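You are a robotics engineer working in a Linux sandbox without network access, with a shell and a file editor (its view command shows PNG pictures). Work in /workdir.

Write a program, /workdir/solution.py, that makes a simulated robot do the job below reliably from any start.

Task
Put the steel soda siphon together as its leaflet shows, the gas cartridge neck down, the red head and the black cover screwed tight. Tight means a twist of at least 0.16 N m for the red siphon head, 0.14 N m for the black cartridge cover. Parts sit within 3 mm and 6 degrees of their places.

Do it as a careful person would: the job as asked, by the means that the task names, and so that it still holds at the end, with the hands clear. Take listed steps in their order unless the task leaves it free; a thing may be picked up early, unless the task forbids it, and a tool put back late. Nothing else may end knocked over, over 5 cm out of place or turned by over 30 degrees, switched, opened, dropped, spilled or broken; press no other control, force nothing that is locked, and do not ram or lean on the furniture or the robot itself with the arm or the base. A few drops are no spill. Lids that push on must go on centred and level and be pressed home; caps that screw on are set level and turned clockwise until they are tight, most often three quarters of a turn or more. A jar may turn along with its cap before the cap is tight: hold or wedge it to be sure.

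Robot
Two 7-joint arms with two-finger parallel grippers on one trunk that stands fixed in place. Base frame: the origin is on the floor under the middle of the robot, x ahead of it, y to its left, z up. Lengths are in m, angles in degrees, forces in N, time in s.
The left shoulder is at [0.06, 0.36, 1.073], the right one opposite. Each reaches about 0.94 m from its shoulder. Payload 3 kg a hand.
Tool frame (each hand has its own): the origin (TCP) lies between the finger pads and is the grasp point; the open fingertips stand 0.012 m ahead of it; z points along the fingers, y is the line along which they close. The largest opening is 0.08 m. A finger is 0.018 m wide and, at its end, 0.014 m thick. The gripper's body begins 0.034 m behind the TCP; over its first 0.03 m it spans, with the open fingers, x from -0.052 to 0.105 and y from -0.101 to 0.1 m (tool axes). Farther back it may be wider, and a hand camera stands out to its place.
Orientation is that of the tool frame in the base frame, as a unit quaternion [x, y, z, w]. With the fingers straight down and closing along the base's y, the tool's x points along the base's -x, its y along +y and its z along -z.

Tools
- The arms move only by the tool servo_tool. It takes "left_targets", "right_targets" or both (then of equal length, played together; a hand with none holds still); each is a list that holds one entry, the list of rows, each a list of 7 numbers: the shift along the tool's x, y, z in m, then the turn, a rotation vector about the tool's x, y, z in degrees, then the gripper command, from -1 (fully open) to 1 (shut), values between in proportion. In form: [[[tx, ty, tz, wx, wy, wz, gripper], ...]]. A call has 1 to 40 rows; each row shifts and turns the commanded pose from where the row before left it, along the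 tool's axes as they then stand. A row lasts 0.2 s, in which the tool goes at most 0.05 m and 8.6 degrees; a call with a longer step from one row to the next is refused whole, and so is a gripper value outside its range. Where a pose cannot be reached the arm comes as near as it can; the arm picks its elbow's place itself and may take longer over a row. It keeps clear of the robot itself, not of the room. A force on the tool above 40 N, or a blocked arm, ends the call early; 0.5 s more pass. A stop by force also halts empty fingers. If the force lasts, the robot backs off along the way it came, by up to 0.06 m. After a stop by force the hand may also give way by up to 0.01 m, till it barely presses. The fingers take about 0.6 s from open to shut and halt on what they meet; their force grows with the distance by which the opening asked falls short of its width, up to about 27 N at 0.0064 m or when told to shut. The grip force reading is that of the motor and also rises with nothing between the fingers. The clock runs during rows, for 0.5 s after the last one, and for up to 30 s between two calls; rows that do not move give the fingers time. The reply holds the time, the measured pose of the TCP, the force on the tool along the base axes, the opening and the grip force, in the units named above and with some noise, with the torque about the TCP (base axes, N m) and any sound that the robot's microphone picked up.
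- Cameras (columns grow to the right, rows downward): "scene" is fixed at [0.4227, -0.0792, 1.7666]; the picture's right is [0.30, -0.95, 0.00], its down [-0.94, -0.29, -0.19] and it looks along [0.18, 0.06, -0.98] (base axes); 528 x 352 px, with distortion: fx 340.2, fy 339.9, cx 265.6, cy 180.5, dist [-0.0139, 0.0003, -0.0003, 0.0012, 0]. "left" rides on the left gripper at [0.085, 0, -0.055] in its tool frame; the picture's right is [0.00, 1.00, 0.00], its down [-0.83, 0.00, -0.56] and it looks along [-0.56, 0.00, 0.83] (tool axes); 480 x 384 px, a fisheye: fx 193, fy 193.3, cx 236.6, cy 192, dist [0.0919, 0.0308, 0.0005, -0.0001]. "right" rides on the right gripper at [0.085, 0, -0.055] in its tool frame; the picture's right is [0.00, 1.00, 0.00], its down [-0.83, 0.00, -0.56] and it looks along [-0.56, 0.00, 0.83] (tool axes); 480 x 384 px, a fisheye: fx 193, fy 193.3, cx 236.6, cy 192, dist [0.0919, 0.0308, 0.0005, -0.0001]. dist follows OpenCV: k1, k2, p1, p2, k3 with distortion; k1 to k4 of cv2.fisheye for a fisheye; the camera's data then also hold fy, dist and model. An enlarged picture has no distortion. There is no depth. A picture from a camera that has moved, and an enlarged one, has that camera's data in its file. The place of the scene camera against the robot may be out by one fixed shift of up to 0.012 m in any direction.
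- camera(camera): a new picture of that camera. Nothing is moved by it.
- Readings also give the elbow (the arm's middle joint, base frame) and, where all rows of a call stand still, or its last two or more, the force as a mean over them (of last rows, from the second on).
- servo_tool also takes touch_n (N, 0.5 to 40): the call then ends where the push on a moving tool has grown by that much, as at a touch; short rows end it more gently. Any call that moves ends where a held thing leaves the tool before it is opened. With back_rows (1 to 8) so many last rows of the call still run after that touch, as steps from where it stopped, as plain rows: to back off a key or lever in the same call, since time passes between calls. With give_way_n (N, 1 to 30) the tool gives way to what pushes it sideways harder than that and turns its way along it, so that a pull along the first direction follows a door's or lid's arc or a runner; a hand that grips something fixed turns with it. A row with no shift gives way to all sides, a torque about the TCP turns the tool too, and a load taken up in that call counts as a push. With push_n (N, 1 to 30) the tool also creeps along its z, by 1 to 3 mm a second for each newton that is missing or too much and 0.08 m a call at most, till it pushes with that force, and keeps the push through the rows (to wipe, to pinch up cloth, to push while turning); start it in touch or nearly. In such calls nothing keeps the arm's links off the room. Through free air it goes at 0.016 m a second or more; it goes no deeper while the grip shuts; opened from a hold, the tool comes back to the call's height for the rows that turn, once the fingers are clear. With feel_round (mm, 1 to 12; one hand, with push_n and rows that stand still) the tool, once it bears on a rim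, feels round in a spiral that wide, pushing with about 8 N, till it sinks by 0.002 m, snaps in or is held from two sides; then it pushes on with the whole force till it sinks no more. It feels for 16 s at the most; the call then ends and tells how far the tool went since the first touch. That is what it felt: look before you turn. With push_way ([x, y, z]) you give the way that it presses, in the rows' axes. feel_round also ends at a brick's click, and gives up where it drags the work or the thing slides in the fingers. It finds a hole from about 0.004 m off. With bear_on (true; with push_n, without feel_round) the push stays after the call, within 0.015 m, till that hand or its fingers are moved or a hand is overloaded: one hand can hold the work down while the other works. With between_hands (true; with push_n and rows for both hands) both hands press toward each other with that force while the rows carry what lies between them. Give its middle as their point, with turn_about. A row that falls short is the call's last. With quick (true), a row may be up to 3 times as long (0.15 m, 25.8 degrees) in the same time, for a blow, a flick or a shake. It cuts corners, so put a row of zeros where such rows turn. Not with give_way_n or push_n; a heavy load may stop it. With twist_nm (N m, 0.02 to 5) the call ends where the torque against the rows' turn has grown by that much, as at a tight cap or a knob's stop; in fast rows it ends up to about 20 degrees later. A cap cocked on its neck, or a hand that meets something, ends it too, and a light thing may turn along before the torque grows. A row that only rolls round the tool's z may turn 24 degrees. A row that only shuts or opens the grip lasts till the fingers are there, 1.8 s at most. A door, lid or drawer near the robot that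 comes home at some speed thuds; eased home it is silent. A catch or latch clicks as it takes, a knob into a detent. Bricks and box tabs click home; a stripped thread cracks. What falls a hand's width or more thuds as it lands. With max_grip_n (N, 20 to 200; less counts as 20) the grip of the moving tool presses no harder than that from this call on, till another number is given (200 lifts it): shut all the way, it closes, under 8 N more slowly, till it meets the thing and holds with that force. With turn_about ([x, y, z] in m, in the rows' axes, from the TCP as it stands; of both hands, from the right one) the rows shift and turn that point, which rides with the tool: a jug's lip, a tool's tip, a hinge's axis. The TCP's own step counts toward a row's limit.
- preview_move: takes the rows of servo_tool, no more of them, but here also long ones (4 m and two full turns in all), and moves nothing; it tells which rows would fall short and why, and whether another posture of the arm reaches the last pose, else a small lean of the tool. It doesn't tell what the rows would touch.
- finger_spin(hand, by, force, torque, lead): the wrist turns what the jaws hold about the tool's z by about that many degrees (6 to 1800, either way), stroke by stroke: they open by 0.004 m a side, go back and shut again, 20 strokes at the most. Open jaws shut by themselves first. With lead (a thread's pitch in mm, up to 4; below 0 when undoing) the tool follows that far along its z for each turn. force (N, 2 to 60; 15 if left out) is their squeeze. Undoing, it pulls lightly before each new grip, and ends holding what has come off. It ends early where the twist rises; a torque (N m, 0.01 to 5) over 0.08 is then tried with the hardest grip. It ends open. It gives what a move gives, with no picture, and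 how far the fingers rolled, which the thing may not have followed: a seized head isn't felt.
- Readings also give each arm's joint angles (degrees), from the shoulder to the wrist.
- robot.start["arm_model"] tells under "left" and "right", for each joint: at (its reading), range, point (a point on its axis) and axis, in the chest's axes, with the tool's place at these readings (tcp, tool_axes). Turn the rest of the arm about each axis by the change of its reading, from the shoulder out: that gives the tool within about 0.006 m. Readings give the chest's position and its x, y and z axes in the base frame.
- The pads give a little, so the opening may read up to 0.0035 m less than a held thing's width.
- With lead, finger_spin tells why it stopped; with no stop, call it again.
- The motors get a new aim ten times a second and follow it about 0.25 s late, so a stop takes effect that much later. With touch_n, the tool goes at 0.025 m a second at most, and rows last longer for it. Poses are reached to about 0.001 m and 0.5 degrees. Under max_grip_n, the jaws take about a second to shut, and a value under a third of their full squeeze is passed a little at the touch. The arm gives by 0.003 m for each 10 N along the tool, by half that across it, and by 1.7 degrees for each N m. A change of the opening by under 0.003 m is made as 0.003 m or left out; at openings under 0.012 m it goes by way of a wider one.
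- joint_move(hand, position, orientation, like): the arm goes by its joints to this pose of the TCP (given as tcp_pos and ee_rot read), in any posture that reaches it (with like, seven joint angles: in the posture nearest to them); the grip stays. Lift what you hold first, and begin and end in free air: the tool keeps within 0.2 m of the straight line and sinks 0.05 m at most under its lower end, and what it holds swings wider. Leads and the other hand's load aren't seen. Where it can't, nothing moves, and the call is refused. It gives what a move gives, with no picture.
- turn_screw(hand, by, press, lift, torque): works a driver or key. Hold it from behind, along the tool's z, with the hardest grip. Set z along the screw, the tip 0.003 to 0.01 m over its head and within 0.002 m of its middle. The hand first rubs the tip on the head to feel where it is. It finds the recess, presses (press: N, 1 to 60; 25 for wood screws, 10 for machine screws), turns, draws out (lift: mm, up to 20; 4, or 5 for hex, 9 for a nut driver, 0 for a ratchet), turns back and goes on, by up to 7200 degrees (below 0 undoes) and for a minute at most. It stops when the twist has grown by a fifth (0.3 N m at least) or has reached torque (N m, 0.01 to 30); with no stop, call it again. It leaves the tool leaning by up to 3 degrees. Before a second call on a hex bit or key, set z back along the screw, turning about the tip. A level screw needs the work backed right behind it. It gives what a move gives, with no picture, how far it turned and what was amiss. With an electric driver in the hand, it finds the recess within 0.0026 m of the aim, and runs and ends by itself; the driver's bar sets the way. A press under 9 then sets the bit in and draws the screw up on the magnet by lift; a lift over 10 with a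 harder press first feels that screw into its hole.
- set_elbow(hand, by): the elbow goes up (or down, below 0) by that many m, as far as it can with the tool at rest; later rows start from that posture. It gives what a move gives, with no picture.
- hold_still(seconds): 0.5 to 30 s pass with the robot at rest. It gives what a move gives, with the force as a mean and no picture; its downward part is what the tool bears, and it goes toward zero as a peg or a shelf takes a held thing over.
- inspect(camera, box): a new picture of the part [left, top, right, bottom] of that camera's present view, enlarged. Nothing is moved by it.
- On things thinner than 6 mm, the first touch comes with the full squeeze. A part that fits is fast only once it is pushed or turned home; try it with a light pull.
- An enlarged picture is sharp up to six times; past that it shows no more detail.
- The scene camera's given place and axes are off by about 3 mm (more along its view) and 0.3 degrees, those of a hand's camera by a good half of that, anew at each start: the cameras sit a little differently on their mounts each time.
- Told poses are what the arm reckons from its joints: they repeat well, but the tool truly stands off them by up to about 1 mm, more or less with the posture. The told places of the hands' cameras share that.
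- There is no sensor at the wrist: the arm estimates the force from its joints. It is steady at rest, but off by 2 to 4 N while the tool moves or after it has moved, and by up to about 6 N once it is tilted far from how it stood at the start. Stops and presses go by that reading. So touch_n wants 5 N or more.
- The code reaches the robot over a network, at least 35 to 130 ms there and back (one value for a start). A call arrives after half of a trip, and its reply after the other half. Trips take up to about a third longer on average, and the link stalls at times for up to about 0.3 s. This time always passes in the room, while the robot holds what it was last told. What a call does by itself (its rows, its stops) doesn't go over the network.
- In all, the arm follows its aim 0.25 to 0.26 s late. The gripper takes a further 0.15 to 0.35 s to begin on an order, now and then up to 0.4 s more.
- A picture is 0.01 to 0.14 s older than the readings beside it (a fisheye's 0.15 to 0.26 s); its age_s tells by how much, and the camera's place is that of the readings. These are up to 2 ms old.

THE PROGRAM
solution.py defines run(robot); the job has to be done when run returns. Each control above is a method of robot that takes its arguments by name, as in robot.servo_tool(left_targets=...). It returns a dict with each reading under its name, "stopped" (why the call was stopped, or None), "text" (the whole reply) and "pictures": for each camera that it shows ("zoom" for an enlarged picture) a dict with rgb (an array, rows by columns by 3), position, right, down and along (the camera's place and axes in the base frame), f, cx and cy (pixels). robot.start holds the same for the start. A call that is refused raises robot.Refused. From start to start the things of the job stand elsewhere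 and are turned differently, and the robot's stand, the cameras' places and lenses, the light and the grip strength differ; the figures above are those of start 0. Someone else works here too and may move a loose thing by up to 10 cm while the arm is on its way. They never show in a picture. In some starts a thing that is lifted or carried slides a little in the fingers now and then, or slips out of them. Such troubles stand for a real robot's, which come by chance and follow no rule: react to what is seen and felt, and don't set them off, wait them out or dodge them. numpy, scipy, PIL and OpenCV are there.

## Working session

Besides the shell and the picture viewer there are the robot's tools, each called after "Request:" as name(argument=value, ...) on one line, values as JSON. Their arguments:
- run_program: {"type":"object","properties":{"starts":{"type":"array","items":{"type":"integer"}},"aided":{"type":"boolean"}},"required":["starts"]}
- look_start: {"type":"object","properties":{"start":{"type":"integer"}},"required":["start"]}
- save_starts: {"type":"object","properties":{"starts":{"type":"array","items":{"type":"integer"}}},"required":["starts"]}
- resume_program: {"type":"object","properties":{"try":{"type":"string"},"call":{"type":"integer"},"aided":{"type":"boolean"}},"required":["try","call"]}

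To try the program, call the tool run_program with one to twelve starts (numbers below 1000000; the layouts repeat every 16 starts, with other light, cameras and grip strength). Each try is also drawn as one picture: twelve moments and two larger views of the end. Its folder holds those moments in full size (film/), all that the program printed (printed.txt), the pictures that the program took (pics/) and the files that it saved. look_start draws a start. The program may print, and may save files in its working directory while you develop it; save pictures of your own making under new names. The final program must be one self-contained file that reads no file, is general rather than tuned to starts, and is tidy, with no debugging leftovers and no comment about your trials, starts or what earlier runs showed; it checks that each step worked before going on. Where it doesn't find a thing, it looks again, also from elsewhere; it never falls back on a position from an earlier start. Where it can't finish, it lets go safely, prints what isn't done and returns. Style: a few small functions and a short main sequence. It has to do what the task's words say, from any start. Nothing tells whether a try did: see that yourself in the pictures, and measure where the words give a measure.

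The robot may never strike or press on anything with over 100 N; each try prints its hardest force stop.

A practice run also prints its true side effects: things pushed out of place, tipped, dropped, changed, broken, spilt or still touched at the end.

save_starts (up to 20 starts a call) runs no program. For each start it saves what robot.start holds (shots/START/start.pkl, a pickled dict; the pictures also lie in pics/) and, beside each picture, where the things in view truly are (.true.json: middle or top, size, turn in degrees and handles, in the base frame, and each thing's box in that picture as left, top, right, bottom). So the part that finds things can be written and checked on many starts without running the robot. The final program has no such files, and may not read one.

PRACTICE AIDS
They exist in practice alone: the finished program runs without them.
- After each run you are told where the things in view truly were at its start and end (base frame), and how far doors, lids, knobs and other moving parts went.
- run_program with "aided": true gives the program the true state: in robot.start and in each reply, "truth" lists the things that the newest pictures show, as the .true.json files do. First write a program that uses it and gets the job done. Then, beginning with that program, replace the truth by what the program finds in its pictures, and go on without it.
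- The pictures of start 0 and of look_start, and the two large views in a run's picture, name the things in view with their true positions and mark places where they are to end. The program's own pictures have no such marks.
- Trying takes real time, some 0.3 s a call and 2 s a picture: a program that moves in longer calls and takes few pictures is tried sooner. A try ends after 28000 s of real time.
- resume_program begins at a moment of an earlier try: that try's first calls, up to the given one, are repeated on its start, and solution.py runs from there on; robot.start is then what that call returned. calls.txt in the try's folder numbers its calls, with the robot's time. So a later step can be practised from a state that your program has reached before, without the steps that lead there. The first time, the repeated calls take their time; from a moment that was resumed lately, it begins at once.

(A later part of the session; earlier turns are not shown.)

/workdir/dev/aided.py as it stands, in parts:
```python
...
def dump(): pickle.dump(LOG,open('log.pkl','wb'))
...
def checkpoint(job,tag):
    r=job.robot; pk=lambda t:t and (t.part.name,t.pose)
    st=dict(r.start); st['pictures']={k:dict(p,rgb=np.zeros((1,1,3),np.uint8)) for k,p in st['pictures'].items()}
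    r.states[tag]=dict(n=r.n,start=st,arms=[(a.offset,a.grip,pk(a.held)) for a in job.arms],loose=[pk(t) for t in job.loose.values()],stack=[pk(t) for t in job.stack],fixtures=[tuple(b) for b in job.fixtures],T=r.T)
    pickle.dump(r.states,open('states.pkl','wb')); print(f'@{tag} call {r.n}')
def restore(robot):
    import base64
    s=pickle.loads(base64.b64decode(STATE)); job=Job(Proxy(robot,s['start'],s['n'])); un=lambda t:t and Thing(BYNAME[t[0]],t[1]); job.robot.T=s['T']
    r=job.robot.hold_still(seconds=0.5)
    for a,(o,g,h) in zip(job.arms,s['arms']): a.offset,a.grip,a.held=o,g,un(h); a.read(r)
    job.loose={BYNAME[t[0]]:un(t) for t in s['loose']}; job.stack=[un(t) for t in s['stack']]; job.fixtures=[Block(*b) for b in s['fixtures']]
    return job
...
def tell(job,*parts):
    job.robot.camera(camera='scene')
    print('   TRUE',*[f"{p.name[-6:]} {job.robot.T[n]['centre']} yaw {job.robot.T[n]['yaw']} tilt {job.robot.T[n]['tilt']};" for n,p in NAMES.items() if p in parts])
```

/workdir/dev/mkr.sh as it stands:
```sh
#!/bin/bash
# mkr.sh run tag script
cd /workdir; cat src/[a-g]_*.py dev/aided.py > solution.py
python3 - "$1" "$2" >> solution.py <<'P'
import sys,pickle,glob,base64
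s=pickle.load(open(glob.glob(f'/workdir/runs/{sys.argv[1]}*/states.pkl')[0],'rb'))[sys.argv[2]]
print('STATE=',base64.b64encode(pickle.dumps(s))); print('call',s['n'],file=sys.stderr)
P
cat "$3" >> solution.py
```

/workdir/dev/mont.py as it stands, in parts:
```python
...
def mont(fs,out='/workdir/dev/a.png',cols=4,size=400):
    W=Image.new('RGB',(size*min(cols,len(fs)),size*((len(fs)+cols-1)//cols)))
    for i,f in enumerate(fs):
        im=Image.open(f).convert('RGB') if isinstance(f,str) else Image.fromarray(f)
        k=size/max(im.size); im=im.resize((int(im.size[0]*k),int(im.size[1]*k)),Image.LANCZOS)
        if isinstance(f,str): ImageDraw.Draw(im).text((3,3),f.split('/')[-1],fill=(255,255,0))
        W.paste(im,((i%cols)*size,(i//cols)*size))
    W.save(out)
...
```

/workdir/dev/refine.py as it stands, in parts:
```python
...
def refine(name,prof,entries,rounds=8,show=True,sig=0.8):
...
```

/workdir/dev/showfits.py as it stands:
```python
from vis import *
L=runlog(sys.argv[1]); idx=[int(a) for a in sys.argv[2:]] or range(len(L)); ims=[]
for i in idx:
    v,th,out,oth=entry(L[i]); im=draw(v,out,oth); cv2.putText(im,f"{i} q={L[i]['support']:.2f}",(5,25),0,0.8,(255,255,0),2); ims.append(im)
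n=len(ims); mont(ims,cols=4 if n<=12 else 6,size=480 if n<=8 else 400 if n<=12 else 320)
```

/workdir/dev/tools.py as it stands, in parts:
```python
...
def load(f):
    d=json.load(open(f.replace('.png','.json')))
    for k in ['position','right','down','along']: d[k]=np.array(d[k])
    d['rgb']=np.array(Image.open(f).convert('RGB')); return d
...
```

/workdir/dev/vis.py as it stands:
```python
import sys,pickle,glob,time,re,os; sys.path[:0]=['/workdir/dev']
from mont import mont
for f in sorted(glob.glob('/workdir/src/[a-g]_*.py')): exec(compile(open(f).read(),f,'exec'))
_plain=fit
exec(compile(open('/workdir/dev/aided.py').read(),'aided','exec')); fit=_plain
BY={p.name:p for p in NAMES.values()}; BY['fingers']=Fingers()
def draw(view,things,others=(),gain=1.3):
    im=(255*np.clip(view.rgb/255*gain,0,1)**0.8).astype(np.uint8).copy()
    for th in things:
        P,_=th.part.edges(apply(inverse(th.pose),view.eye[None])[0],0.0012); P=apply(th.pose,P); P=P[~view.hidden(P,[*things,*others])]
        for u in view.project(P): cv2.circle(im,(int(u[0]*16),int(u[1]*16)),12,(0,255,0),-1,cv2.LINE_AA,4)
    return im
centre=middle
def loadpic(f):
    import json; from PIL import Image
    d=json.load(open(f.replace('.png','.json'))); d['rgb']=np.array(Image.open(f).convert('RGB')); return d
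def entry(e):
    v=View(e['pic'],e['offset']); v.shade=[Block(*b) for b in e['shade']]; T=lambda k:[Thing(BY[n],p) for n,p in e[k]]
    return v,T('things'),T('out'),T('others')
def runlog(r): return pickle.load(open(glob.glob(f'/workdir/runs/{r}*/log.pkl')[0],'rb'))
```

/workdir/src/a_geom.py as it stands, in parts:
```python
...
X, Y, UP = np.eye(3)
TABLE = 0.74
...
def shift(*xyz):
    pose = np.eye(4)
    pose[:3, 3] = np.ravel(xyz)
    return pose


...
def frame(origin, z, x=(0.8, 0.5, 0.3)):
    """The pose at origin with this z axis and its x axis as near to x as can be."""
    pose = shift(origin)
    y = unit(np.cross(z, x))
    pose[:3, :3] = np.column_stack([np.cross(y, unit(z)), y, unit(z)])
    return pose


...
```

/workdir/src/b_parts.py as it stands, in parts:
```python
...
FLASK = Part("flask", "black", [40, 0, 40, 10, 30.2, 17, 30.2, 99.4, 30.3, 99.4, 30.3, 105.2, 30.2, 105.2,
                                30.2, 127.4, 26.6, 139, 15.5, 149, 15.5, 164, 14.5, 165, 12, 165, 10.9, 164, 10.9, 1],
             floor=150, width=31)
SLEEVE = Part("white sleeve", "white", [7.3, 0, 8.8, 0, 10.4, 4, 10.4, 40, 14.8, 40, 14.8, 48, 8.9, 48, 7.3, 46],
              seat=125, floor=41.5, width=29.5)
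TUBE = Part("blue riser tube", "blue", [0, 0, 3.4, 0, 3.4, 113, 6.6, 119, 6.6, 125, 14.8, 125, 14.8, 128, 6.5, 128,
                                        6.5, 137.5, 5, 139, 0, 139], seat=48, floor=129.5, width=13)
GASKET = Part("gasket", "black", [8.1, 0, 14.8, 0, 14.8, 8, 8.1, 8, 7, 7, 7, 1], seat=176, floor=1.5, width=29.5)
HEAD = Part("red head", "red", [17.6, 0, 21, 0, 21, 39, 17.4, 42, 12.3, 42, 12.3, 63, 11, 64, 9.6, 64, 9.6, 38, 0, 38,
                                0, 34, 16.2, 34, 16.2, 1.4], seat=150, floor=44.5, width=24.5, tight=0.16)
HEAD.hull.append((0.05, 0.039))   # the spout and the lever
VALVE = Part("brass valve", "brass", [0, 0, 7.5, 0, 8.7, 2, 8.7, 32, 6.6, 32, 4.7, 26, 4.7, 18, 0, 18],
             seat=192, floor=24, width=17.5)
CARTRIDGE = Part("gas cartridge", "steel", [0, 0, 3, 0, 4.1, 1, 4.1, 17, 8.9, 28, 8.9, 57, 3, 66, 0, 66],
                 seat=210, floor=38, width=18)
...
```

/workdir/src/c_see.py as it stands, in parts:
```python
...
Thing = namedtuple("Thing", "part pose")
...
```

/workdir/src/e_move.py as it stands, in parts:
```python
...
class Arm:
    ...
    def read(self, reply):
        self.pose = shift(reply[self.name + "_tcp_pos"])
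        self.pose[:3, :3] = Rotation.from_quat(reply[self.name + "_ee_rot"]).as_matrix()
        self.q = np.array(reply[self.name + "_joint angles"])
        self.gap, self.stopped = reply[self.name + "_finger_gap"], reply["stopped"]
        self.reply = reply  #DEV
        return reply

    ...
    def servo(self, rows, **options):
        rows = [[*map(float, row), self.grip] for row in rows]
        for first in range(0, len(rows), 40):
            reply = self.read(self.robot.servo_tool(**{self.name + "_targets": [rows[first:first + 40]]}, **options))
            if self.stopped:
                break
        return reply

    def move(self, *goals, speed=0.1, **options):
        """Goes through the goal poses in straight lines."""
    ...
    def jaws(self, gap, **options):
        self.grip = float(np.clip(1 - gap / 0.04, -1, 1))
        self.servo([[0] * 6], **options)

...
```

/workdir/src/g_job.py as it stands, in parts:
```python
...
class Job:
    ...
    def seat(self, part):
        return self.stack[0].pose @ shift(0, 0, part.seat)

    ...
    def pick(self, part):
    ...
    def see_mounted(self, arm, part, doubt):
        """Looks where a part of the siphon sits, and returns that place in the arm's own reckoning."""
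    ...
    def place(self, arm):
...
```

Request:
resume_program(try="025_start14", call=238, aided=true)

```text
start 14: the program ran to its end; ended at 303 s after 36 calls; force stops 0; side effects: ss head is still touched; picture: runs/027_start14/film.png
truly, at the start (base frame, m): steel siphon flask middle [0.682, -0.035, 0.822], turned -97.0 degrees; white level sleeve middle [0.692, 0.083, 0.864], turned -80.0 degrees; blue riser tube middle [0.748, 0.093, 0.824], turned -80.0 degrees; siphon gasket middle [0.568, -0.15, 0.744], turned -159.0 degrees; brass gas valve middle [0.725, -0.212, 0.756], turned 66.0 degrees; gas cartridge middle [0.67, 0.179, 0.773], turned 8.0 degrees; red siphon head middle [0.524, 0.1, 0.76], turned -17.0 degrees; black cartridge cover middle [0.761, -0.135, 0.756], turned -132.0 degrees; cartridge holder middle [0.655, -0.165, 0.753], turned -90.0 degrees; tube holder middle [0.72, 0.088, 0.81], turned -80.0 degrees; empanada middle [0.597, 0.275, 0.759], turned -86.0 degrees; empanada middle [0.68, 0.275, 0.759], turned -93.0 degrees; baking tray middle [0.675, 0.275, 0.745], turned -90.0 degrees; empanada middle [0.763, 0.275, 0.759], turned -88.0 degrees; empanada box inner wall middle [0.675, 0.393, 0.741], turned to 0.0 degrees (shut 90.0, open 0.0); empanada box wall top middle [0.675, 0.418, 0.741], turned to -0.0 degrees (shut 90.0, open 0.0)
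truly, at the end (base frame, m): steel siphon flask middle [0.684, -0.035, 0.822], turned -161.0 degrees; brass gas valve middle [0.725, -0.212, 0.756], turned 66.0 degrees; gas cartridge middle [0.67, 0.179, 0.773], turned 8.0 degrees; red siphon head middle [0.683, -0.033, 0.925], turned -59.0 degrees; black cartridge cover middle [0.761, -0.135, 0.756], turned -132.0 degrees; tube holder middle [0.72, 0.088, 0.81], turned -80.0 degrees; cartridge holder middle [0.655, -0.165, 0.753], turned -90.0 degrees; soda siphon leaflet middle [0.941, 0.026, 0.873], turned -90.0 degrees; empanada middle [0.68, 0.275, 0.759], turned -93.0 degrees; baking tray middle [0.675, 0.275, 0.745], turned -90.0 degrees; empanada middle [0.763, 0.275, 0.759], turned -88.0 degrees; empanada middle [0.597, 0.275, 0.759], turned -86.0 degrees
truly, parts that move: empanada box inner wall turns from 90 (shut) to 0 (open) degrees: 0 at the start, 0 to 0 on the way, 0 at the end; empanada box wall top turns from 90 (shut) to 0 (open) degrees: -0 at the start, -0 to -0 on the way, -0 at the end
relax [-1.2  0.8  0.5] -161.6 0.0244 [2.0, -1.7, 0.4] -0.05 None (-101.0, 0.906, 1, -118.0, 0.896)
up [-1.6  1.4 14.3] -161.8 0.0504 [-0.8, -0.2, -0.8] -0.06 None (-101.0, 0.905, 0, -118.0, 0.895)
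regrip [0.  0.2 3.4] 102.1 0.024 [1.0, 0.4, 1.3] 0.26 None (-101.0, 0.905, 0, -118.0, 0.895)
@regripped0 call 249
0 [ 0.3 -0.4  3.2] 64.8 0.024 [-2.4, 1.4, 14.3] 0.03 None (-102.0, 0.905, 0, -158.0, 0.895)
1 [ 0.3 -0.6  2.8] 27.5 0.024 [-1.5, 1.1, 12.8] 0.17 None (-102.0, 0.905, 0, 163.0, 0.895)
2 [ 0.2 -0.7  2.2] -10.2 0.024 [-2.1, 2.9, 15.4] 0.21 None (-102.0, 0.905, 0, 122.0, 0.894)
3 [ 0.1 -0.8  1.9] -47.4 0.024 [-2.7, 0.9, 14.0] 0.14 None (-102.0, 0.905, 0, 83.0, 0.894)
4 [-0.3 -0.6  1.6] -85.0 0.024 [-2.2, 1.9, 15.9] 0.09 None (-102.0, 0.905, 0, 42.0, 0.894)
5 [ 1.  -0.4  1.3] -122.5 0.0238 [-0.5, 1.2, 14.2] 0.38 None (-103.0, 0.905, 0, 8.0, 0.893)
6 [ 0.8 -0.4  1.2] -159.6 0.0231 [-3.0, 1.9, 15.4] 0.33 None (-126.0, 0.905, 0, -24.0, 0.893)
relax [ 0.  -0.1  1.3] -160.0 0.0231 [1.0, -1.8, 0.2] 0.16 None (-126.0, 0.905, 0, -25.0, 0.893)
up [-0.1  0.4 15.9] -160.2 0.0502 [0.2, -0.5, -0.1] 0.15 None (-126.0, 0.905, 0, -25.0, 0.893)
regrip [0.7 0.7 1.7] 103.4 0.0238 [-1.8, 0.7, 0.1] 0.19 None (-126.0, 0.906, 0, -25.0, 0.893)
@regripped1 call 272
0 [ 1.7 -0.3  1. ] 66.4 0.0242 [-1.2, -0.2, 15.9] 0.23 None (-161.0, 0.905, 0, -59.0, 0.893)
@turned call 274
```

```bash
cd /workdir && cat > dev/r7.py <<'E'
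def yaws(job):
    job.robot.camera(camera='scene'); T=job.robot.T; f,h=T['steel siphon flask'],T['red siphon head']
    return f['yaw'],f['tilt'],h['yaw'],(h['yaw']-f['yaw'])%360,h['foot_top_z'][0]
def run(robot):
    job=restore(robot); arm=job.arms[0]; pose=arm.pose.copy()
    def mean(n=10,**o):
        T=[arm.servo([[0]*6]*1,**o)['left_torque'][2] for _ in range(n)]; return round(np.mean(T),3),round(np.std(T),3)
    P=lambda t:print(t,(arm.pose-pose)[:3,3]*1000,arm.q[6],arm.gap,arm.reply['left_force'],arm.stopped,yaws(job))
    try:
      print('idle',mean())
      for push in (2,8,15,22,30):
        arm.servo([[0]*6]*5,push_n=push)
        r=arm.servo([[0,0,0,0,0,3]]*10,push_n=push); P(push); print('   torque',r['left_torque'][2],mean(push_n=push))
        extra=[(k,r[k]) for k in r if not k.startswith(('left','right','chest','text','time','truth','pict','stopped'))]
        if extra: print(extra)
      arm.servo([[0]*6]*8,push_n=1); print('relaxed',mean(push_n=1)); arm.jaws(0.05); print('open',mean()); P('open')
      print(arm.servo([[0]*6]*4)['text'][:400])
      arm.servo([[0,0,0,0,0,3]]*5); print('free fwd',mean())
      arm.servo([[0,0,0,0,0,-3]]*5); print('free back',mean())
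      checkpoint(job,'turned')
    except Trouble as e: print('TROUBLE',e)
    finally: dump()
E
dev/mkr.sh 027 "regripped1" dev/r7.py
```

```text
call 272
```

Request:
resume_program(try="027_start14", call=272, aided=true)

```text
start 14: the program ran to its end; ended at 405 s after 122 calls; force stops 0; side effects: none; picture: runs/028_start14/film.png
truly, at the start (base frame, m): steel siphon flask middle [0.682, -0.035, 0.822], turned -97.0 degrees; white level sleeve middle [0.692, 0.083, 0.864], turned -80.0 degrees; blue riser tube middle [0.748, 0.093, 0.824], turned -80.0 degrees; siphon gasket middle [0.568, -0.15, 0.744], turned -159.0 degrees; brass gas valve middle [0.725, -0.212, 0.756], turned 66.0 degrees; gas cartridge middle [0.67, 0.179, 0.773], turned 8.0 degrees; red siphon head middle [0.524, 0.1, 0.76], turned -17.0 degrees; black cartridge cover middle [0.761, -0.135, 0.756], turned -132.0 degrees; cartridge holder middle [0.655, -0.165, 0.753], turned -90.0 degrees; tube holder middle [0.72, 0.088, 0.81], turned -80.0 degrees; empanada middle [0.597, 0.275, 0.759], turned -86.0 degrees; empanada middle [0.68, 0.275, 0.759], turned -93.0 degrees; baking tray middle [0.675, 0.275, 0.745], turned -90.0 degrees; empanada middle [0.763, 0.275, 0.759], turned -88.0 degrees; empanada box inner wall middle [0.675, 0.393, 0.741], turned to 0.0 degrees (shut 90.0, open 0.0); empanada box wall top middle [0.675, 0.418, 0.741], turned to -0.0 degrees (shut 90.0, open 0.0)
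truly, at the end (base frame, m): steel siphon flask middle [0.684, -0.035, 0.822], turned 147.0 degrees; brass gas valve middle [0.725, -0.212, 0.756], turned 66.0 degrees; gas cartridge middle [0.67, 0.179, 0.773], turned 8.0 degrees; red siphon head middle [0.685, -0.032, 0.925], turned -111.0 degrees; black cartridge cover middle [0.761, -0.135, 0.756], turned -132.0 degrees; tube holder middle [0.72, 0.088, 0.81], turned -80.0 degrees; cartridge holder middle [0.655, -0.165, 0.753], turned -90.0 degrees; soda siphon leaflet middle [0.941, 0.026, 0.873], turned -90.0 degrees; empanada middle [0.68, 0.275, 0.759], turned -93.0 degrees; baking tray middle [0.675, 0.275, 0.745], turned -90.0 degrees; empanada middle [0.763, 0.275, 0.759], turned -88.0 degrees; empanada middle [0.597, 0.275, 0.759], turned -86.0 degrees
truly, parts that move: empanada box inner wall turns from 90 (shut) to 0 (open) degrees: 0 at the start, 0 to 0 on the way, 0 at the end; empanada box wall top turns from 90 (shut) to 0 (open) degrees: -0 at the start, -0 to -0 on the way, -0 at the end
idle (np.float64(0.198), np.float64(0.004))
2 [-0.5 -0.5 -0.3] 75.2 0.0235 [-0.4, -1.6, 1.8] None (-157.0, 0, -55.0, 102.0, 0.893)
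   torque 0.15 (np.float64(0.19), np.float64(0.004))
8 [-0.2 -0.3 -0.5] 47.5 0.024 [-1.8, 0.3, 9.0] None (176.0, 0, -82.0, 102.0, 0.893)
   torque 0.26 (np.float64(0.247), np.float64(0.005))
15 [ 0.8 -0.3 -0.3] 19.4 0.0235 [-1.6, 1.3, 16.5] None (168.0, 0, -91.0, 101.0, 0.893)
   torque 0.24 (np.float64(0.186), np.float64(0.032))
22 [ 1.5 -2.6 -0.5] -8.2 0.0242 [0.3, -3.7, 23.3] None (157.0, 0, -102.0, 101.0, 0.893)
   torque 0.45 (np.float64(0.371), np.float64(0.049))
30 [ 1.5 -1.1 -4. ] -36.2 0.0231 [-0.3, 1.4, 29.9] None (149.0, 0, -109.0, 102.0, 0.893)
   torque 0.69 (np.float64(0.531), np.float64(0.047))
relaxed (np.float64(0.018), np.float64(0.011))
open (np.float64(0.044), np.float64(0.005))
open [-0.3 -0.1 -3.7] -37.1 0.0502 [-1.0, -0.3, -0.5] None (147.0, 0, -111.0, 102.0, 0.893)
time: 387.0
left_tcp_pos: [0.6827, -0.0342, 0.9477]
left_ee_rot: [0.609, 0.793, 0.001, -0.001]
left_force: [-1.0, -0.3, -0.5]
left_mean force: [-1.04, -0.27, -0.49]
left_torque: [0.01, -0.21, 0.05]
left_finger_gap: 0.0502
left_gripper_force: 0.2
left_joint angles: [21.8, 42.1, 14.7, 75.7, -11.1, 63.7, -37.1]
left_elbow: [0.304, 0.24, 1.2541]
right_tcp_pos: [0.4199, -0.4402, 1.1401]
right_ee_rot: [
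free fwd (np.float64(0.148), np.float64(0.004))
free back (np.float64(0.135), np.float64(0.005))
@turned call 394
```

```bash
cd /workdir && cat > dev/r7.py <<'E'
def yaws(job):
    job.robot.camera(camera='scene'); T=job.robot.T; f,h=T['steel siphon flask'],T['red siphon head']
    return f['yaw'],f['tilt'],(h['yaw']-f['yaw'])%360
def run(robot):
    job=restore(robot); arm=job.arms[0]; pose=arm.pose.copy()
    T=lambda:arm.read(job.robot.hold_still(seconds=0.5))['left_torque'][2]
    try:
      for push in (2,2,8,8,14,14,14,20,20,20,26,26):
        y0=yaws(job)[0]; t00=T()
        arm.servo([[0]*6]*4,push_n=push); t01=arm.reply['left_torque'][2]
        r=arm.servo([[0,0,0,0,0,3]]*7,push_n=push); t1=r['left_torque'][2]; t2=T(); f=arm.reply['left_force'][2]; z=(arm.pose-pose)[:3,3]*1000; g=arm.gap
        arm.jaws(0.04); t3=T(); y=yaws(job)
        print(push,'before',t00,t01,'end',t1,t2,'open',t3,'diff',round(t2-t3,2),'F',f,z,g,'flask turned',y[0]-y0,y[1:])
        arm.move(shift(0,0,0.02)@arm.pose,speed=0.05)
        c=job.robot.T['steel siphon flask']['centre']
        arm.move(frame((c[0],c[1],pose[2,3]),-UP,arm.pose[:3,0]),speed=0.03); arm.jaws(0)
    except Trouble as e: print('TROUBLE',e)
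    finally: dump()
E
dev/mkr.sh 027 "regripped1" dev/r7.py
```

```text
call 272
```

Request:
resume_program(try="027_start14", call=272, aided=true)

```text
start 14: the program ran to its end; ended at 437 s after 133 calls; force stops 0; side effects: ss head is still touched; picture: runs/029_start14/film.png
truly, at the start (base frame, m): steel siphon flask middle [0.682, -0.035, 0.822], turned -97.0 degrees; white level sleeve middle [0.692, 0.083, 0.864], turned -80.0 degrees; blue riser tube middle [0.748, 0.093, 0.824], turned -80.0 degrees; siphon gasket middle [0.568, -0.15, 0.744], turned -159.0 degrees; brass gas valve middle [0.725, -0.212, 0.756], turned 66.0 degrees; gas cartridge middle [0.67, 0.179, 0.773], turned 8.0 degrees; red siphon head middle [0.524, 0.1, 0.76], turned -17.0 degrees; black cartridge cover middle [0.761, -0.135, 0.756], turned -132.0 degrees; cartridge holder middle [0.655, -0.165, 0.753], turned -90.0 degrees; tube holder middle [0.72, 0.088, 0.81], turned -80.0 degrees; empanada middle [0.597, 0.275, 0.759], turned -86.0 degrees; empanada middle [0.68, 0.275, 0.759], turned -93.0 degrees; baking tray middle [0.675, 0.275, 0.745], turned -90.0 degrees; empanada middle [0.763, 0.275, 0.759], turned -88.0 degrees; empanada box inner wall middle [0.675, 0.393, 0.741], turned to 0.0 degrees (shut 90.0, open 0.0); empanada box wall top middle [0.675, 0.418, 0.741], turned to -0.0 degrees (shut 90.0, open 0.0)
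truly, at the end (base frame, m): steel siphon flask middle [0.701, -0.043, 0.822], turned 59.0 degrees; brass gas valve middle [0.725, -0.212, 0.756], turned 66.0 degrees; gas cartridge middle [0.67, 0.179, 0.773], turned 8.0 degrees; red siphon head middle [0.703, -0.044, 0.925], turned 161.0 degrees; black cartridge cover middle [0.761, -0.135, 0.756], turned -132.0 degrees; tube holder middle [0.72, 0.088, 0.81], turned -80.0 degrees; cartridge holder middle [0.655, -0.165, 0.753], turned -90.0 degrees; soda siphon leaflet middle [0.941, 0.026, 0.873], turned -90.0 degrees; empanada middle [0.68, 0.275, 0.759], turned -93.0 degrees; empanada middle [0.763, 0.275, 0.759], turned -88.0 degrees; baking tray middle [0.675, 0.275, 0.745], turned -90.0 degrees; empanada middle [0.597, 0.275, 0.759], turned -86.0 degrees
truly, parts that move: empanada box inner wall turns from 90 (shut) to 0 (open) degrees: 0 at the start, 0 to 0 on the way, 0 at the end; empanada box wall top turns from 90 (shut) to 0 (open) degrees: -0 at the start, -0 to -0 on the way, -0 at the end
2 before 0.2 0.2 end 0.05 0.07 open 0.04 diff 0.03 F 2.0 [ 0.  -0.1 -0.2] 0.0235 flask turned -21.0 (0, 101.0)
2 before 0.15 0.15 end -0.08 -0.07 open -0.09 diff 0.02 F 1.7 [ 1.2 -1.   0.3] 0.0235 flask turned -22.0 (0, 102.0)
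8 before 0.1 0.11 end 0.25 0.26 open 0.1 diff 0.16 F 7.4 [ 3.4 -1.5  0.2] 0.0238 flask turned 340.0 (0, 102.0)
8 before 0.24 0.24 end 0.18 0.15 open 0.07 diff 0.08 F 7.7 [ 4.1 -1.3 -0.3] 0.0238 flask turned -21.0 (0, 102.0)
14 before 0.19 0.24 end 0.44 0.39 open 0.18 diff 0.21 F 15.2 [ 6.2 -2.3 -0.5] 0.0242 flask turned -10.0 (0, 101.0)
14 before 0.17 0.18 end 0.4 0.39 open 0.16 diff 0.23 F 13.5 [ 6.1 -3.4 -0.3] 0.0238 flask turned -13.0 (0, 102.0)
14 before 0.15 0.12 end 0.33 0.34 open 0.17 diff 0.17 F 14.3 [ 9.3 -4.3 -0.5] 0.0231 flask turned -12.0 (0, 102.0)
20 before 0.08 0.07 end 0.22 0.19 open 0.1 diff 0.09 F 21.0 [11.6 -4.1 -0.4] 0.0238 flask turned -15.0 (0, 102.0)
20 before 0.14 0.16 end 0.46 0.45 open 0.14 diff 0.31 F 20.2 [14.5 -3.4 -0.4] 0.0242 flask turned -6.0 (0, 101.0)
20 before 0.14 0.15 end 0.44 0.46 open 0.23 diff 0.23 F 20.7 [15.4 -4.4 -0.5] 0.0231 flask turned -6.0 (0, 102.0)
26 before 0.09 0.08 end 0.44 0.41 open 0.19 diff 0.22 F 22.2 [17.4 -6.2 -1. ] 0.0235 flask turned -19.0 (0, 102.0)
26 before 0.05 0.15 end 0.16 0.15 open 0.01 diff 0.14 F 24.5 [20.1 -8.8 -0.6] 0.0242 flask turned -10.0 (0, 102.0)
```

```bash
cd /workdir
sed -i 's/seat=150, floor=44.5/seat=153, floor=44.5/' src/b_parts.py && cat > dev/r8.py <<'E'
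def run(robot):
    job=restore(robot); arm=job.arms[0]
    try:
        c=job.robot.T['steel siphon flask']['centre']
        job.stack=[Thing(p,shift(c[0],c[1],TABLE+p.seat)) for p in (FLASK,SLEEVE,TUBE,GASKET,HEAD)]
        arm.move(shift(0,0,0.06)@arm.pose,speed=0.05)
        job.see_mounted(arm,HEAD,1.5)
        checkpoint(job,'head tight')
        arm=job.pick(VALVE); job.place(arm); tell(job,FLASK,VALVE); print(job.robot.T['brass gas valve'])
    except Trouble as e: print('TROUBLE',e); tell(job,FLASK,VALVE); print(job.robot.T['brass gas valve'])
    finally: dump()
E
dev/mkr.sh 028 "turned" dev/r8.py
```

```text
call 394
```

Request:
resume_program(try="028_start14", call=394, aided=true)

```text
start 14: the program ran to its end; ended at 451 s after 33 calls; force stops 0; side effects: none; picture: runs/030_start14/film.png
truly, at the start (base frame, m): steel siphon flask middle [0.682, -0.035, 0.822], turned -97.0 degrees; white level sleeve middle [0.692, 0.083, 0.864], turned -80.0 degrees; blue riser tube middle [0.748, 0.093, 0.824], turned -80.0 degrees; siphon gasket middle [0.568, -0.15, 0.744], turned -159.0 degrees; brass gas valve middle [0.725, -0.212, 0.756], turned 66.0 degrees; gas cartridge middle [0.67, 0.179, 0.773], turned 8.0 degrees; red siphon head middle [0.524, 0.1, 0.76], turned -17.0 degrees; black cartridge cover middle [0.761, -0.135, 0.756], turned -132.0 degrees; cartridge holder middle [0.655, -0.165, 0.753], turned -90.0 degrees; tube holder middle [0.72, 0.088, 0.81], turned -80.0 degrees; empanada middle [0.597, 0.275, 0.759], turned -86.0 degrees; empanada middle [0.68, 0.275, 0.759], turned -93.0 degrees; baking tray middle [0.675, 0.275, 0.745], turned -90.0 degrees; empanada middle [0.763, 0.275, 0.759], turned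 -88.0 degrees; empanada box inner wall middle [0.675, 0.393, 0.741], turned to 0.0 degrees (shut 90.0, open 0.0); empanada box wall top middle [0.675, 0.418, 0.741], turned to -0.0 degrees (shut 90.0, open 0.0)
truly, at the end (base frame, m): steel siphon flask middle [0.684, -0.035, 0.822], turned 147.0 degrees; brass gas valve middle [0.683, -0.035, 0.951], turned 96.0 degrees; gas cartridge middle [0.67, 0.179, 0.773], turned 8.0 degrees; red siphon head middle [0.685, -0.032, 0.925], turned -111.0 degrees; black cartridge cover middle [0.761, -0.135, 0.756], turned -132.0 degrees; tube holder middle [0.72, 0.088, 0.81], turned -80.0 degrees; cartridge holder middle [0.655, -0.165, 0.753], turned -90.0 degrees; soda siphon leaflet middle [0.941, 0.026, 0.873], turned -90.0 degrees; empanada middle [0.68, 0.275, 0.759], turned -93.0 degrees; empanada box left front ear middle [0.546, 0.442, 0.741], turned to -0.0 degrees (shut 90.0, open 0.0); empanada middle [0.763, 0.275, 0.759], turned -88.0 degrees; baking tray middle [0.675, 0.275, 0.745], turned -90.0 degrees; empanada middle [0.597, 0.275, 0.759], turned -86.0 degrees; empanada box left side middle [0.546, 0.543, 0.741], turned to 0.0 degrees (shut 90.0, open 0.0)
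truly, parts that move: empanada box inner wall turns from 90 (shut) to 0 (open) degrees: 0 at the start, 0 to 0 on the way, 0 at the end; empanada box wall top turns from 90 (shut) to 0 (open) degrees: -0 at the start, -0 to -0 on the way, -0 at the end; empanada box front wall turns from 90 (shut) to 0 (open) degrees: -0 at the start, -0 to -0 on the way, -0 at the end; empanada box left front ear turns from 90 (shut) to 0 (open) degrees: -0 at the start, -0 to -0 on the way, -0 at the end; empanada box left side turns from 90 (shut) to 0 (open) degrees: 0 at the start, 0 to 0 on the way, 0 at the end
    fit#0 red head x1 q=0.47 [-0.2  0.3 -0.6] [ 0. -0. -0.]
@head tight call 398
plan brass valve right lean 0 cost 1.27
    fit#1 brass valve x1 q=0.51 [-0.6  0.7  2.1] [0.1 0.1 0. ]
  at grasp [-0.31 -0.33  0.2 ] None
  gap 0.0169 31.6
    fit#2 brass valve x1 q=0.57 [-0.4  0.1 -0.7] [-0.2 -0.1  0. ]
    fit#3 flask x1 q=0.56 [-1.   2.2  0.3] [0. 0. 0.]
    fit#4 brass valve x1 q=0.57 [ 1.1  0.  -0.9] [ 0.1 -0.3 -0. ]
    fit#5 red head x1 q=0.54 [ 0.6 -0.8  1.1] [-0.  0.  0.]
@above brass valve call 420
  correction [-0.04 -1.96 -0.98] 0.6
    [ 0.34 -0.64  0.38]
    [ 0.04 -0.64  9.08]
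  seated [ 0.04 -0.64  5.08] True [0.1, 0.6, 2.7]
@set brass valve call 424
    fit#6 brass valve x1 q=0.32 [-0.1 -2.2 -0.5] [ 0.  0. -0.]
TROUBLE the brass valve is not where it should be
   TRUE flask [0.684, -0.035, 0.822] yaw 147.0 tilt 0;  valve [0.683, -0.035, 0.951] yaw 96.0 tilt 0;
{'name': 'brass gas valve', 'centre': [0.683, -0.035, 0.951], 'size': [0.018, 0.018, 0.032], 'yaw': 96.0, 'tilt': 0, 'foot_top_z': [0.935, 0.967]}
```

```bash
cd /workdir/dev && python3 showfits.py 030 && ls ../runs/ ../pics
```

```text
../pics:

../runs/:
002_start9
003_start0
004_start0
005_start0
006_start0
007_start9
008_start0
009_start1
009_start4
010_start16
010_start17
010_start18
010_start19
010_start20
010_start21
010_start22
010_start23
011_start16
012_start16
013_start14
014_start14
015_start14
016_start14
017_start14
018_start14
019_start14
020_start14
021_start14
022_start14
023_start14
024_start14
025_start14
026_start14
027_start14
028_start14
029_start14
030_start14
```

View /workdir/dev/a.png

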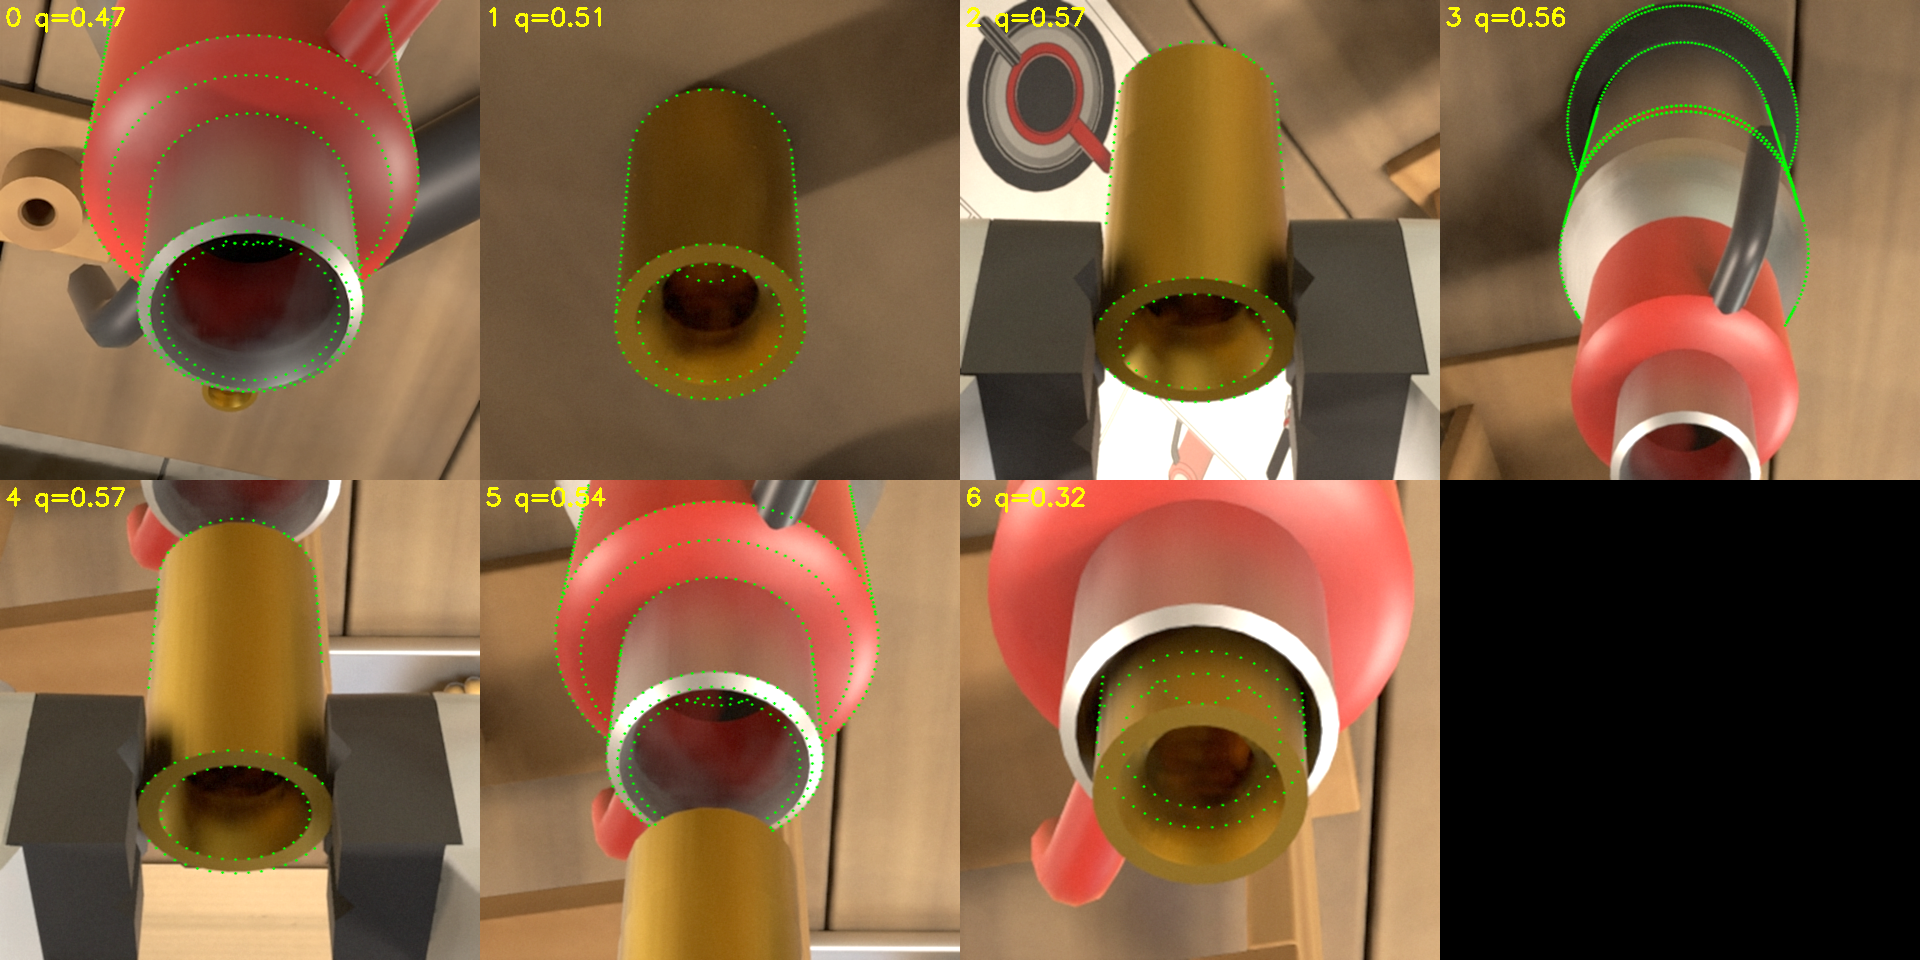

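```bash
cd /workdir && cat dev/refine.py; python3 - <<'E'
import json
for t in json.load(open('/workdir/shots/0/pics/000_scene.true.json')) if True else []: 
    print(t if not isinstance(t,dict) else {k:t[k] for k in t if k in('name','size')})
E
```

```text
from vis import *
def refine(name,prof,entries,rounds=8,show=True,sig=0.8):
    prof=np.array(prof,float).reshape(-1,2); L=prof[:,1].max()
    keys=sorted({(c,v) for c in (0,1) for v in prof[:,c] if v!=0 and not (c==1 and v==L)}); val=np.array([k[1] for k in keys])
    M=np.array([[[ (c,p[c])==k for k in keys] for c in (0,1)] for p in prof],float)  # vertex,coord,param
    cur=lambda: prof+M@(val-val0); val0=val.copy()
    data=[]
    for v,pose,oth,doubt in entries: data.append([v,pose,pose,oth,doubt])
    for it in range(rounds):
        P=cur(); part=Part(name,'',P); n=len(keys); H=np.eye(n)/sig**2; g=-(val-val0)/sig**2; qs=[]; offs=[]
        for d in data:
            v,pose0,pose,oth,doubt=d[:5]; th=Thing(part,pose)
            if it<2: (th,),q=fit(v,[Thing(part,pose0)],pose0@shift(0,0,L/2000),doubt,oth); d[2]=pose=th.pose
            piv=pose@shift(0,0,L/2000); e,s=edge_scan(v,th,[th,*oth],piv,0)
            pts,_=part.edges(apply(inverse(pose),v.eye[None])[0],0.0012); pts=pts[~v.hidden(apply(pose,pts),[th,*oth])]*1000
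            o=np.arange(-SCAN,SCAN+1.); blur=[4,4,3,3,2,2,1.5,1.5,1.5,1.5,1.5,1.5][it]; k=e*np.exp(-.5*(o/blur)**2); m=k.sum(1); res=(k@o)/(m+1e-9); w=np.minimum(m,1)/(4*blur**2)*min(1,150/len(m)); qs.append(np.minimum(m,1).mean())
            rz=np.c_[np.hypot(pts[:,0],pts[:,1]),pts[:,2]]; A=P; B=np.roll(P,-1,0)-P
            t=np.clip(((rz[:,None]-A)*B).sum(2)/((B*B).sum(1)+1e-9),0,1); dist=np.linalg.norm(A+t[...,None]*B-rz[:,None],axis=2); j=dist.argmin(1); t=t[np.arange(len(j)),j]
            W=M[j]*(1-t)[:,None,None]+M[(j+1)%len(P)]*t[:,None,None]
            Jr=(s[:,0]*pts[:,0]+s[:,1]*pts[:,1])/(rz[:,0]+1e-9)/1000; J=W[:,0]*Jr[:,None]+W[:,1]*s[:,2:3]/1000
            sd=np.array(doubt)*np.repeat([.001,np.pi/180],3); K=s*sd
            c=inverse(pose0@shift(0,0,L/2000))@piv; now=np.r_[c[:3,3],Rotation.from_matrix(c[:3,:3]).as_rotvec()]/sd; offs.append(c[:3,3]*1000)
            Kk=np.linalg.inv(K.T@(K*w[:,None])+np.eye(6)); JK=J.T@(K*w[:,None]); gk=K.T@(w*res)-now
            H+=J.T@(J*w[:,None])-JK@Kk@JK.T; g+=J.T@(w*res)-JK@Kk@gk; d[5:]=[(Kk,JK,gk,sd,piv)]
        dv=np.linalg.solve(H,g); val=val+dv
        for d in data:
            Kk,JK,gk,sd,piv=d[5]; st=Kk@(gk-JK.T@dv)*sd; d[2]=piv@shift(st[:3])@turn(st[3:],180/np.pi)@shift(0,0,-L/2000)
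    sdv=np.sqrt(np.diag(np.linalg.inv(H)))
    print(name,'q',np.round(qs,2)[:14]); print('  ',', '.join(f'{x:.1f}'.replace('.0','') for x in cur().ravel())); print('   weak:',[('rz'[k[0]],k[1]) for k,s_ in zip(keys,sdv) if s_>0.35],'mean off',np.mean(offs,0),'sd',np.std(offs,0))
    return [draw(d[0],[Thing(Part(name,'',cur()),d[2])],d[3]) for d in data]
if __name__=='__main__':
    L=runlog('014'); ims=[]
    def E(idx,doubt,extra=()): return [(entry(L[i])[0],entry(L[i])[1][0].pose,list(extra),doubt) for i in idx]
    up=(1,1,0.7,.01,.01,.01); ly=(0.7,1.5,1.5,3,.01,.01)
    o=refine('flask',[0,0,39.5,0,39.5,10,31,16,30,16,30,89,30.3,89,30.3,93,30,93,30,125,26,138,16.5,148,15.5,148,15.5,163.7,14.3,165,12,165,10.8,163.8,10.8,20,0,20],E([*range(8),*range(20,28)],up)); ims+=[o[i] for i in (0,4,5,6,13,15)]
    ims+=refine('tube',[0,0,3.4,0,3.4,113,6.6,119,6.6,125,14.5,125,14.5,128,6.3,128,6.3,137.5,5,139,0,139],E(range(8,12),up))[2:]
    ims+=refine('head',[18,0,21,0,21,38,17,42,12,42,12,63,11,64,9.5,64,9.5,40,0,40,0,34,16.5,34,16.5,1.5],E(range(12,16),ly))
    ims+=refine('cart',[0,0,3.3,0,4.2,1,4.2,17,9,27,9,56,3.2,66,0,66],E(range(16,20),up))[2:]
    ims+=refine('gask',[7.8,0,14.5,0,14.5,8,7.8,8,6.7,7,6.7,1],E(range(28,32),up))[1:3]
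    ims+=refine('cover',[13.5,0,16,0,16,68,15,74,8,78,0,78,0,73,12.5,73,12.5,1],E(range(37,40),ly))[1:]
    mont(ims,cols=6,size=330)
time_s
things
```

```bash
cd /workdir/dev && cat > t11.py <<'E'
from refine import *
import json
for t in json.load(open('/workdir/shots/0/pics/000_scene.true.json'))['things']: print(t['name'],t.get('size'))
L=runlog('030')
E=lambda idx,doubt:[(entry(L[i])[0],entry(L[i])[1][0].pose,entry(L[i])[3],doubt) for i in idx]
e=E([1],(1.5,1.5,.4,.01,.01,.01))+E([2,4],(1,.4,1,.5,.5,.01))
v,th,out,oth=entry(L[6]); e.append((v,shift(0,0,0.003)@th[0].pose,oth,(2,2,1,.01,.01,.01)))
ims=refine('valve',[0,0,7.5,0,9,1.5,9,32,6.8,32,4.8,28,4.8,16,0,16],e)
ims+=refine('head',[17.6,0,21,0,21,39,17.4,42,12.3,42,12.3,63,10.9,64,10.8,64,10.8,43,0,43,0,31,16.2,31,16.2,1.4],E([0,5],(1.5,1.5,.5,.01,.01,.01)))
mont(ims,cols=3,size=480)
E
python3 t11.py; cd ..; cat > dev/r9.py <<'E'
def run(robot):
    job=restore(robot); arm=job.arms[1]
    try:
        job.stack[-1]=Thing(VALVE,job.seat(VALVE))
        goal=job.see_mounted(arm,VALVE,1.5)
        tip=goal@shift(0,0,VALVE.length+0.012)
        pose=frame(tip[:3,3],-UP,arm.pose[:3,0]); arm.jaws(0.013)
        arm.move(shift(0,0,0.01)@pose,speed=0.05)
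        arm.move(shift(0,0,-0.003)@pose,speed=0.01,touch_n=5)
        for n in (5,15,27,1):
            r=arm.servo([[0]*6]*8,push_n=n)
            print(n,(arm.pose-pose)[:3,3]*1000,arm.stopped,arm.reply['right_force'],arm.gap)
        arm.move(shift(0,0,0.05)@pose,speed=0.05); tell(job,VALVE)
        checkpoint(job,'valve in')
        arm=job.pick(CARTRIDGE); job.place(arm)
    except Trouble as e: print('TROUBLE',e)
    finally: dump(); tell(job,FLASK,CARTRIDGE); print(job.robot.T['gas cartridge'])
E
```

```text
steel siphon flask [0.08, 0.08, 0.165]
white level sleeve [0.03, 0.028, 0.048]
blue riser tube [0.03, 0.03, 0.139]
siphon gasket [0.03, 0.028, 0.008]
brass gas valve [0.018, 0.018, 0.032]
gas cartridge [0.018, 0.018, 0.066]
red siphon head [0.098, 0.042, 0.064]
black cartridge cover [0.032, 0.032, 0.078]
empanada [0.096, 0.048, 0.03]
empanada [0.097, 0.048, 0.03]
baking tray [0.125, 0.27, 0.01]
empanada [0.096, 0.048, 0.03]
tube holder [0.08, 0.13, 0.14]
empanada box inner wall None
empanada box wall top None
empanada box left front ear None
valve q [0.69 0.71 0.85 0.71]
   0, 0, 7.5, 0, 8.9, 1.6, 8.9, 32, 6.9, 32, 4.7, 27.9, 4.7, 15.7, 0, 15.7
   weak: [('r', np.float64(7.5))] mean off [0.64 0.59 0.18] sd [0.66 0.77 0.58]
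head q [0.66 0.73]
   17.6, 0, 21.1, 0, 21.1, 38.8, 17.4, 41.9, 12.3, 41.9, 12.3, 62.9, 10.9, 64, 10.8, 64, 10.8, 42.9, 0, 42.9, 0, 31, 16.2, 31, 16.2, 1.4
   weak: [('r', np.float64(10.9)), ('r', np.float64(16.2)), ('r', np.float64(17.6)), ('z', np.float64(1.4)), ('z', np.float64(31.0))] mean off [ 0.27 -0.12 -0.01] sd [0.4  0.27 0.64]
```

```bash
cd /workdir && python3 - <<'E'
s=open('src/b_parts.py').read()
s=s.replace("""12.3, 63, 11, 64, 9.6, 64, 9.6, 38, 0, 38,
                                0, 34, 16.2, 34, 16.2, 1.4]""","""12.3, 63, 10.9, 64, 10.9, 42, 0, 42,
                                0, 31, 16.2, 31, 16.2, 1.4]""")
s=s.replace("[0, 0, 7.5, 0, 8.7, 2, 8.7, 32, 6.6, 32, 4.7, 26, 4.7, 18, 0, 18],\n             seat=192, floor=24, width=17.5)","[0, 0, 7.5, 0, 8.9, 1.6, 8.9, 32, 6.9, 32, 4.7, 28, 4.7, 16, 0, 16],\n             seat=195, floor=23.5, width=18)")
open('src/b_parts.py','w').write(s)
E
dev/mkr.sh 030 "set brass valve" dev/r9.py
```

```text
call 424
```

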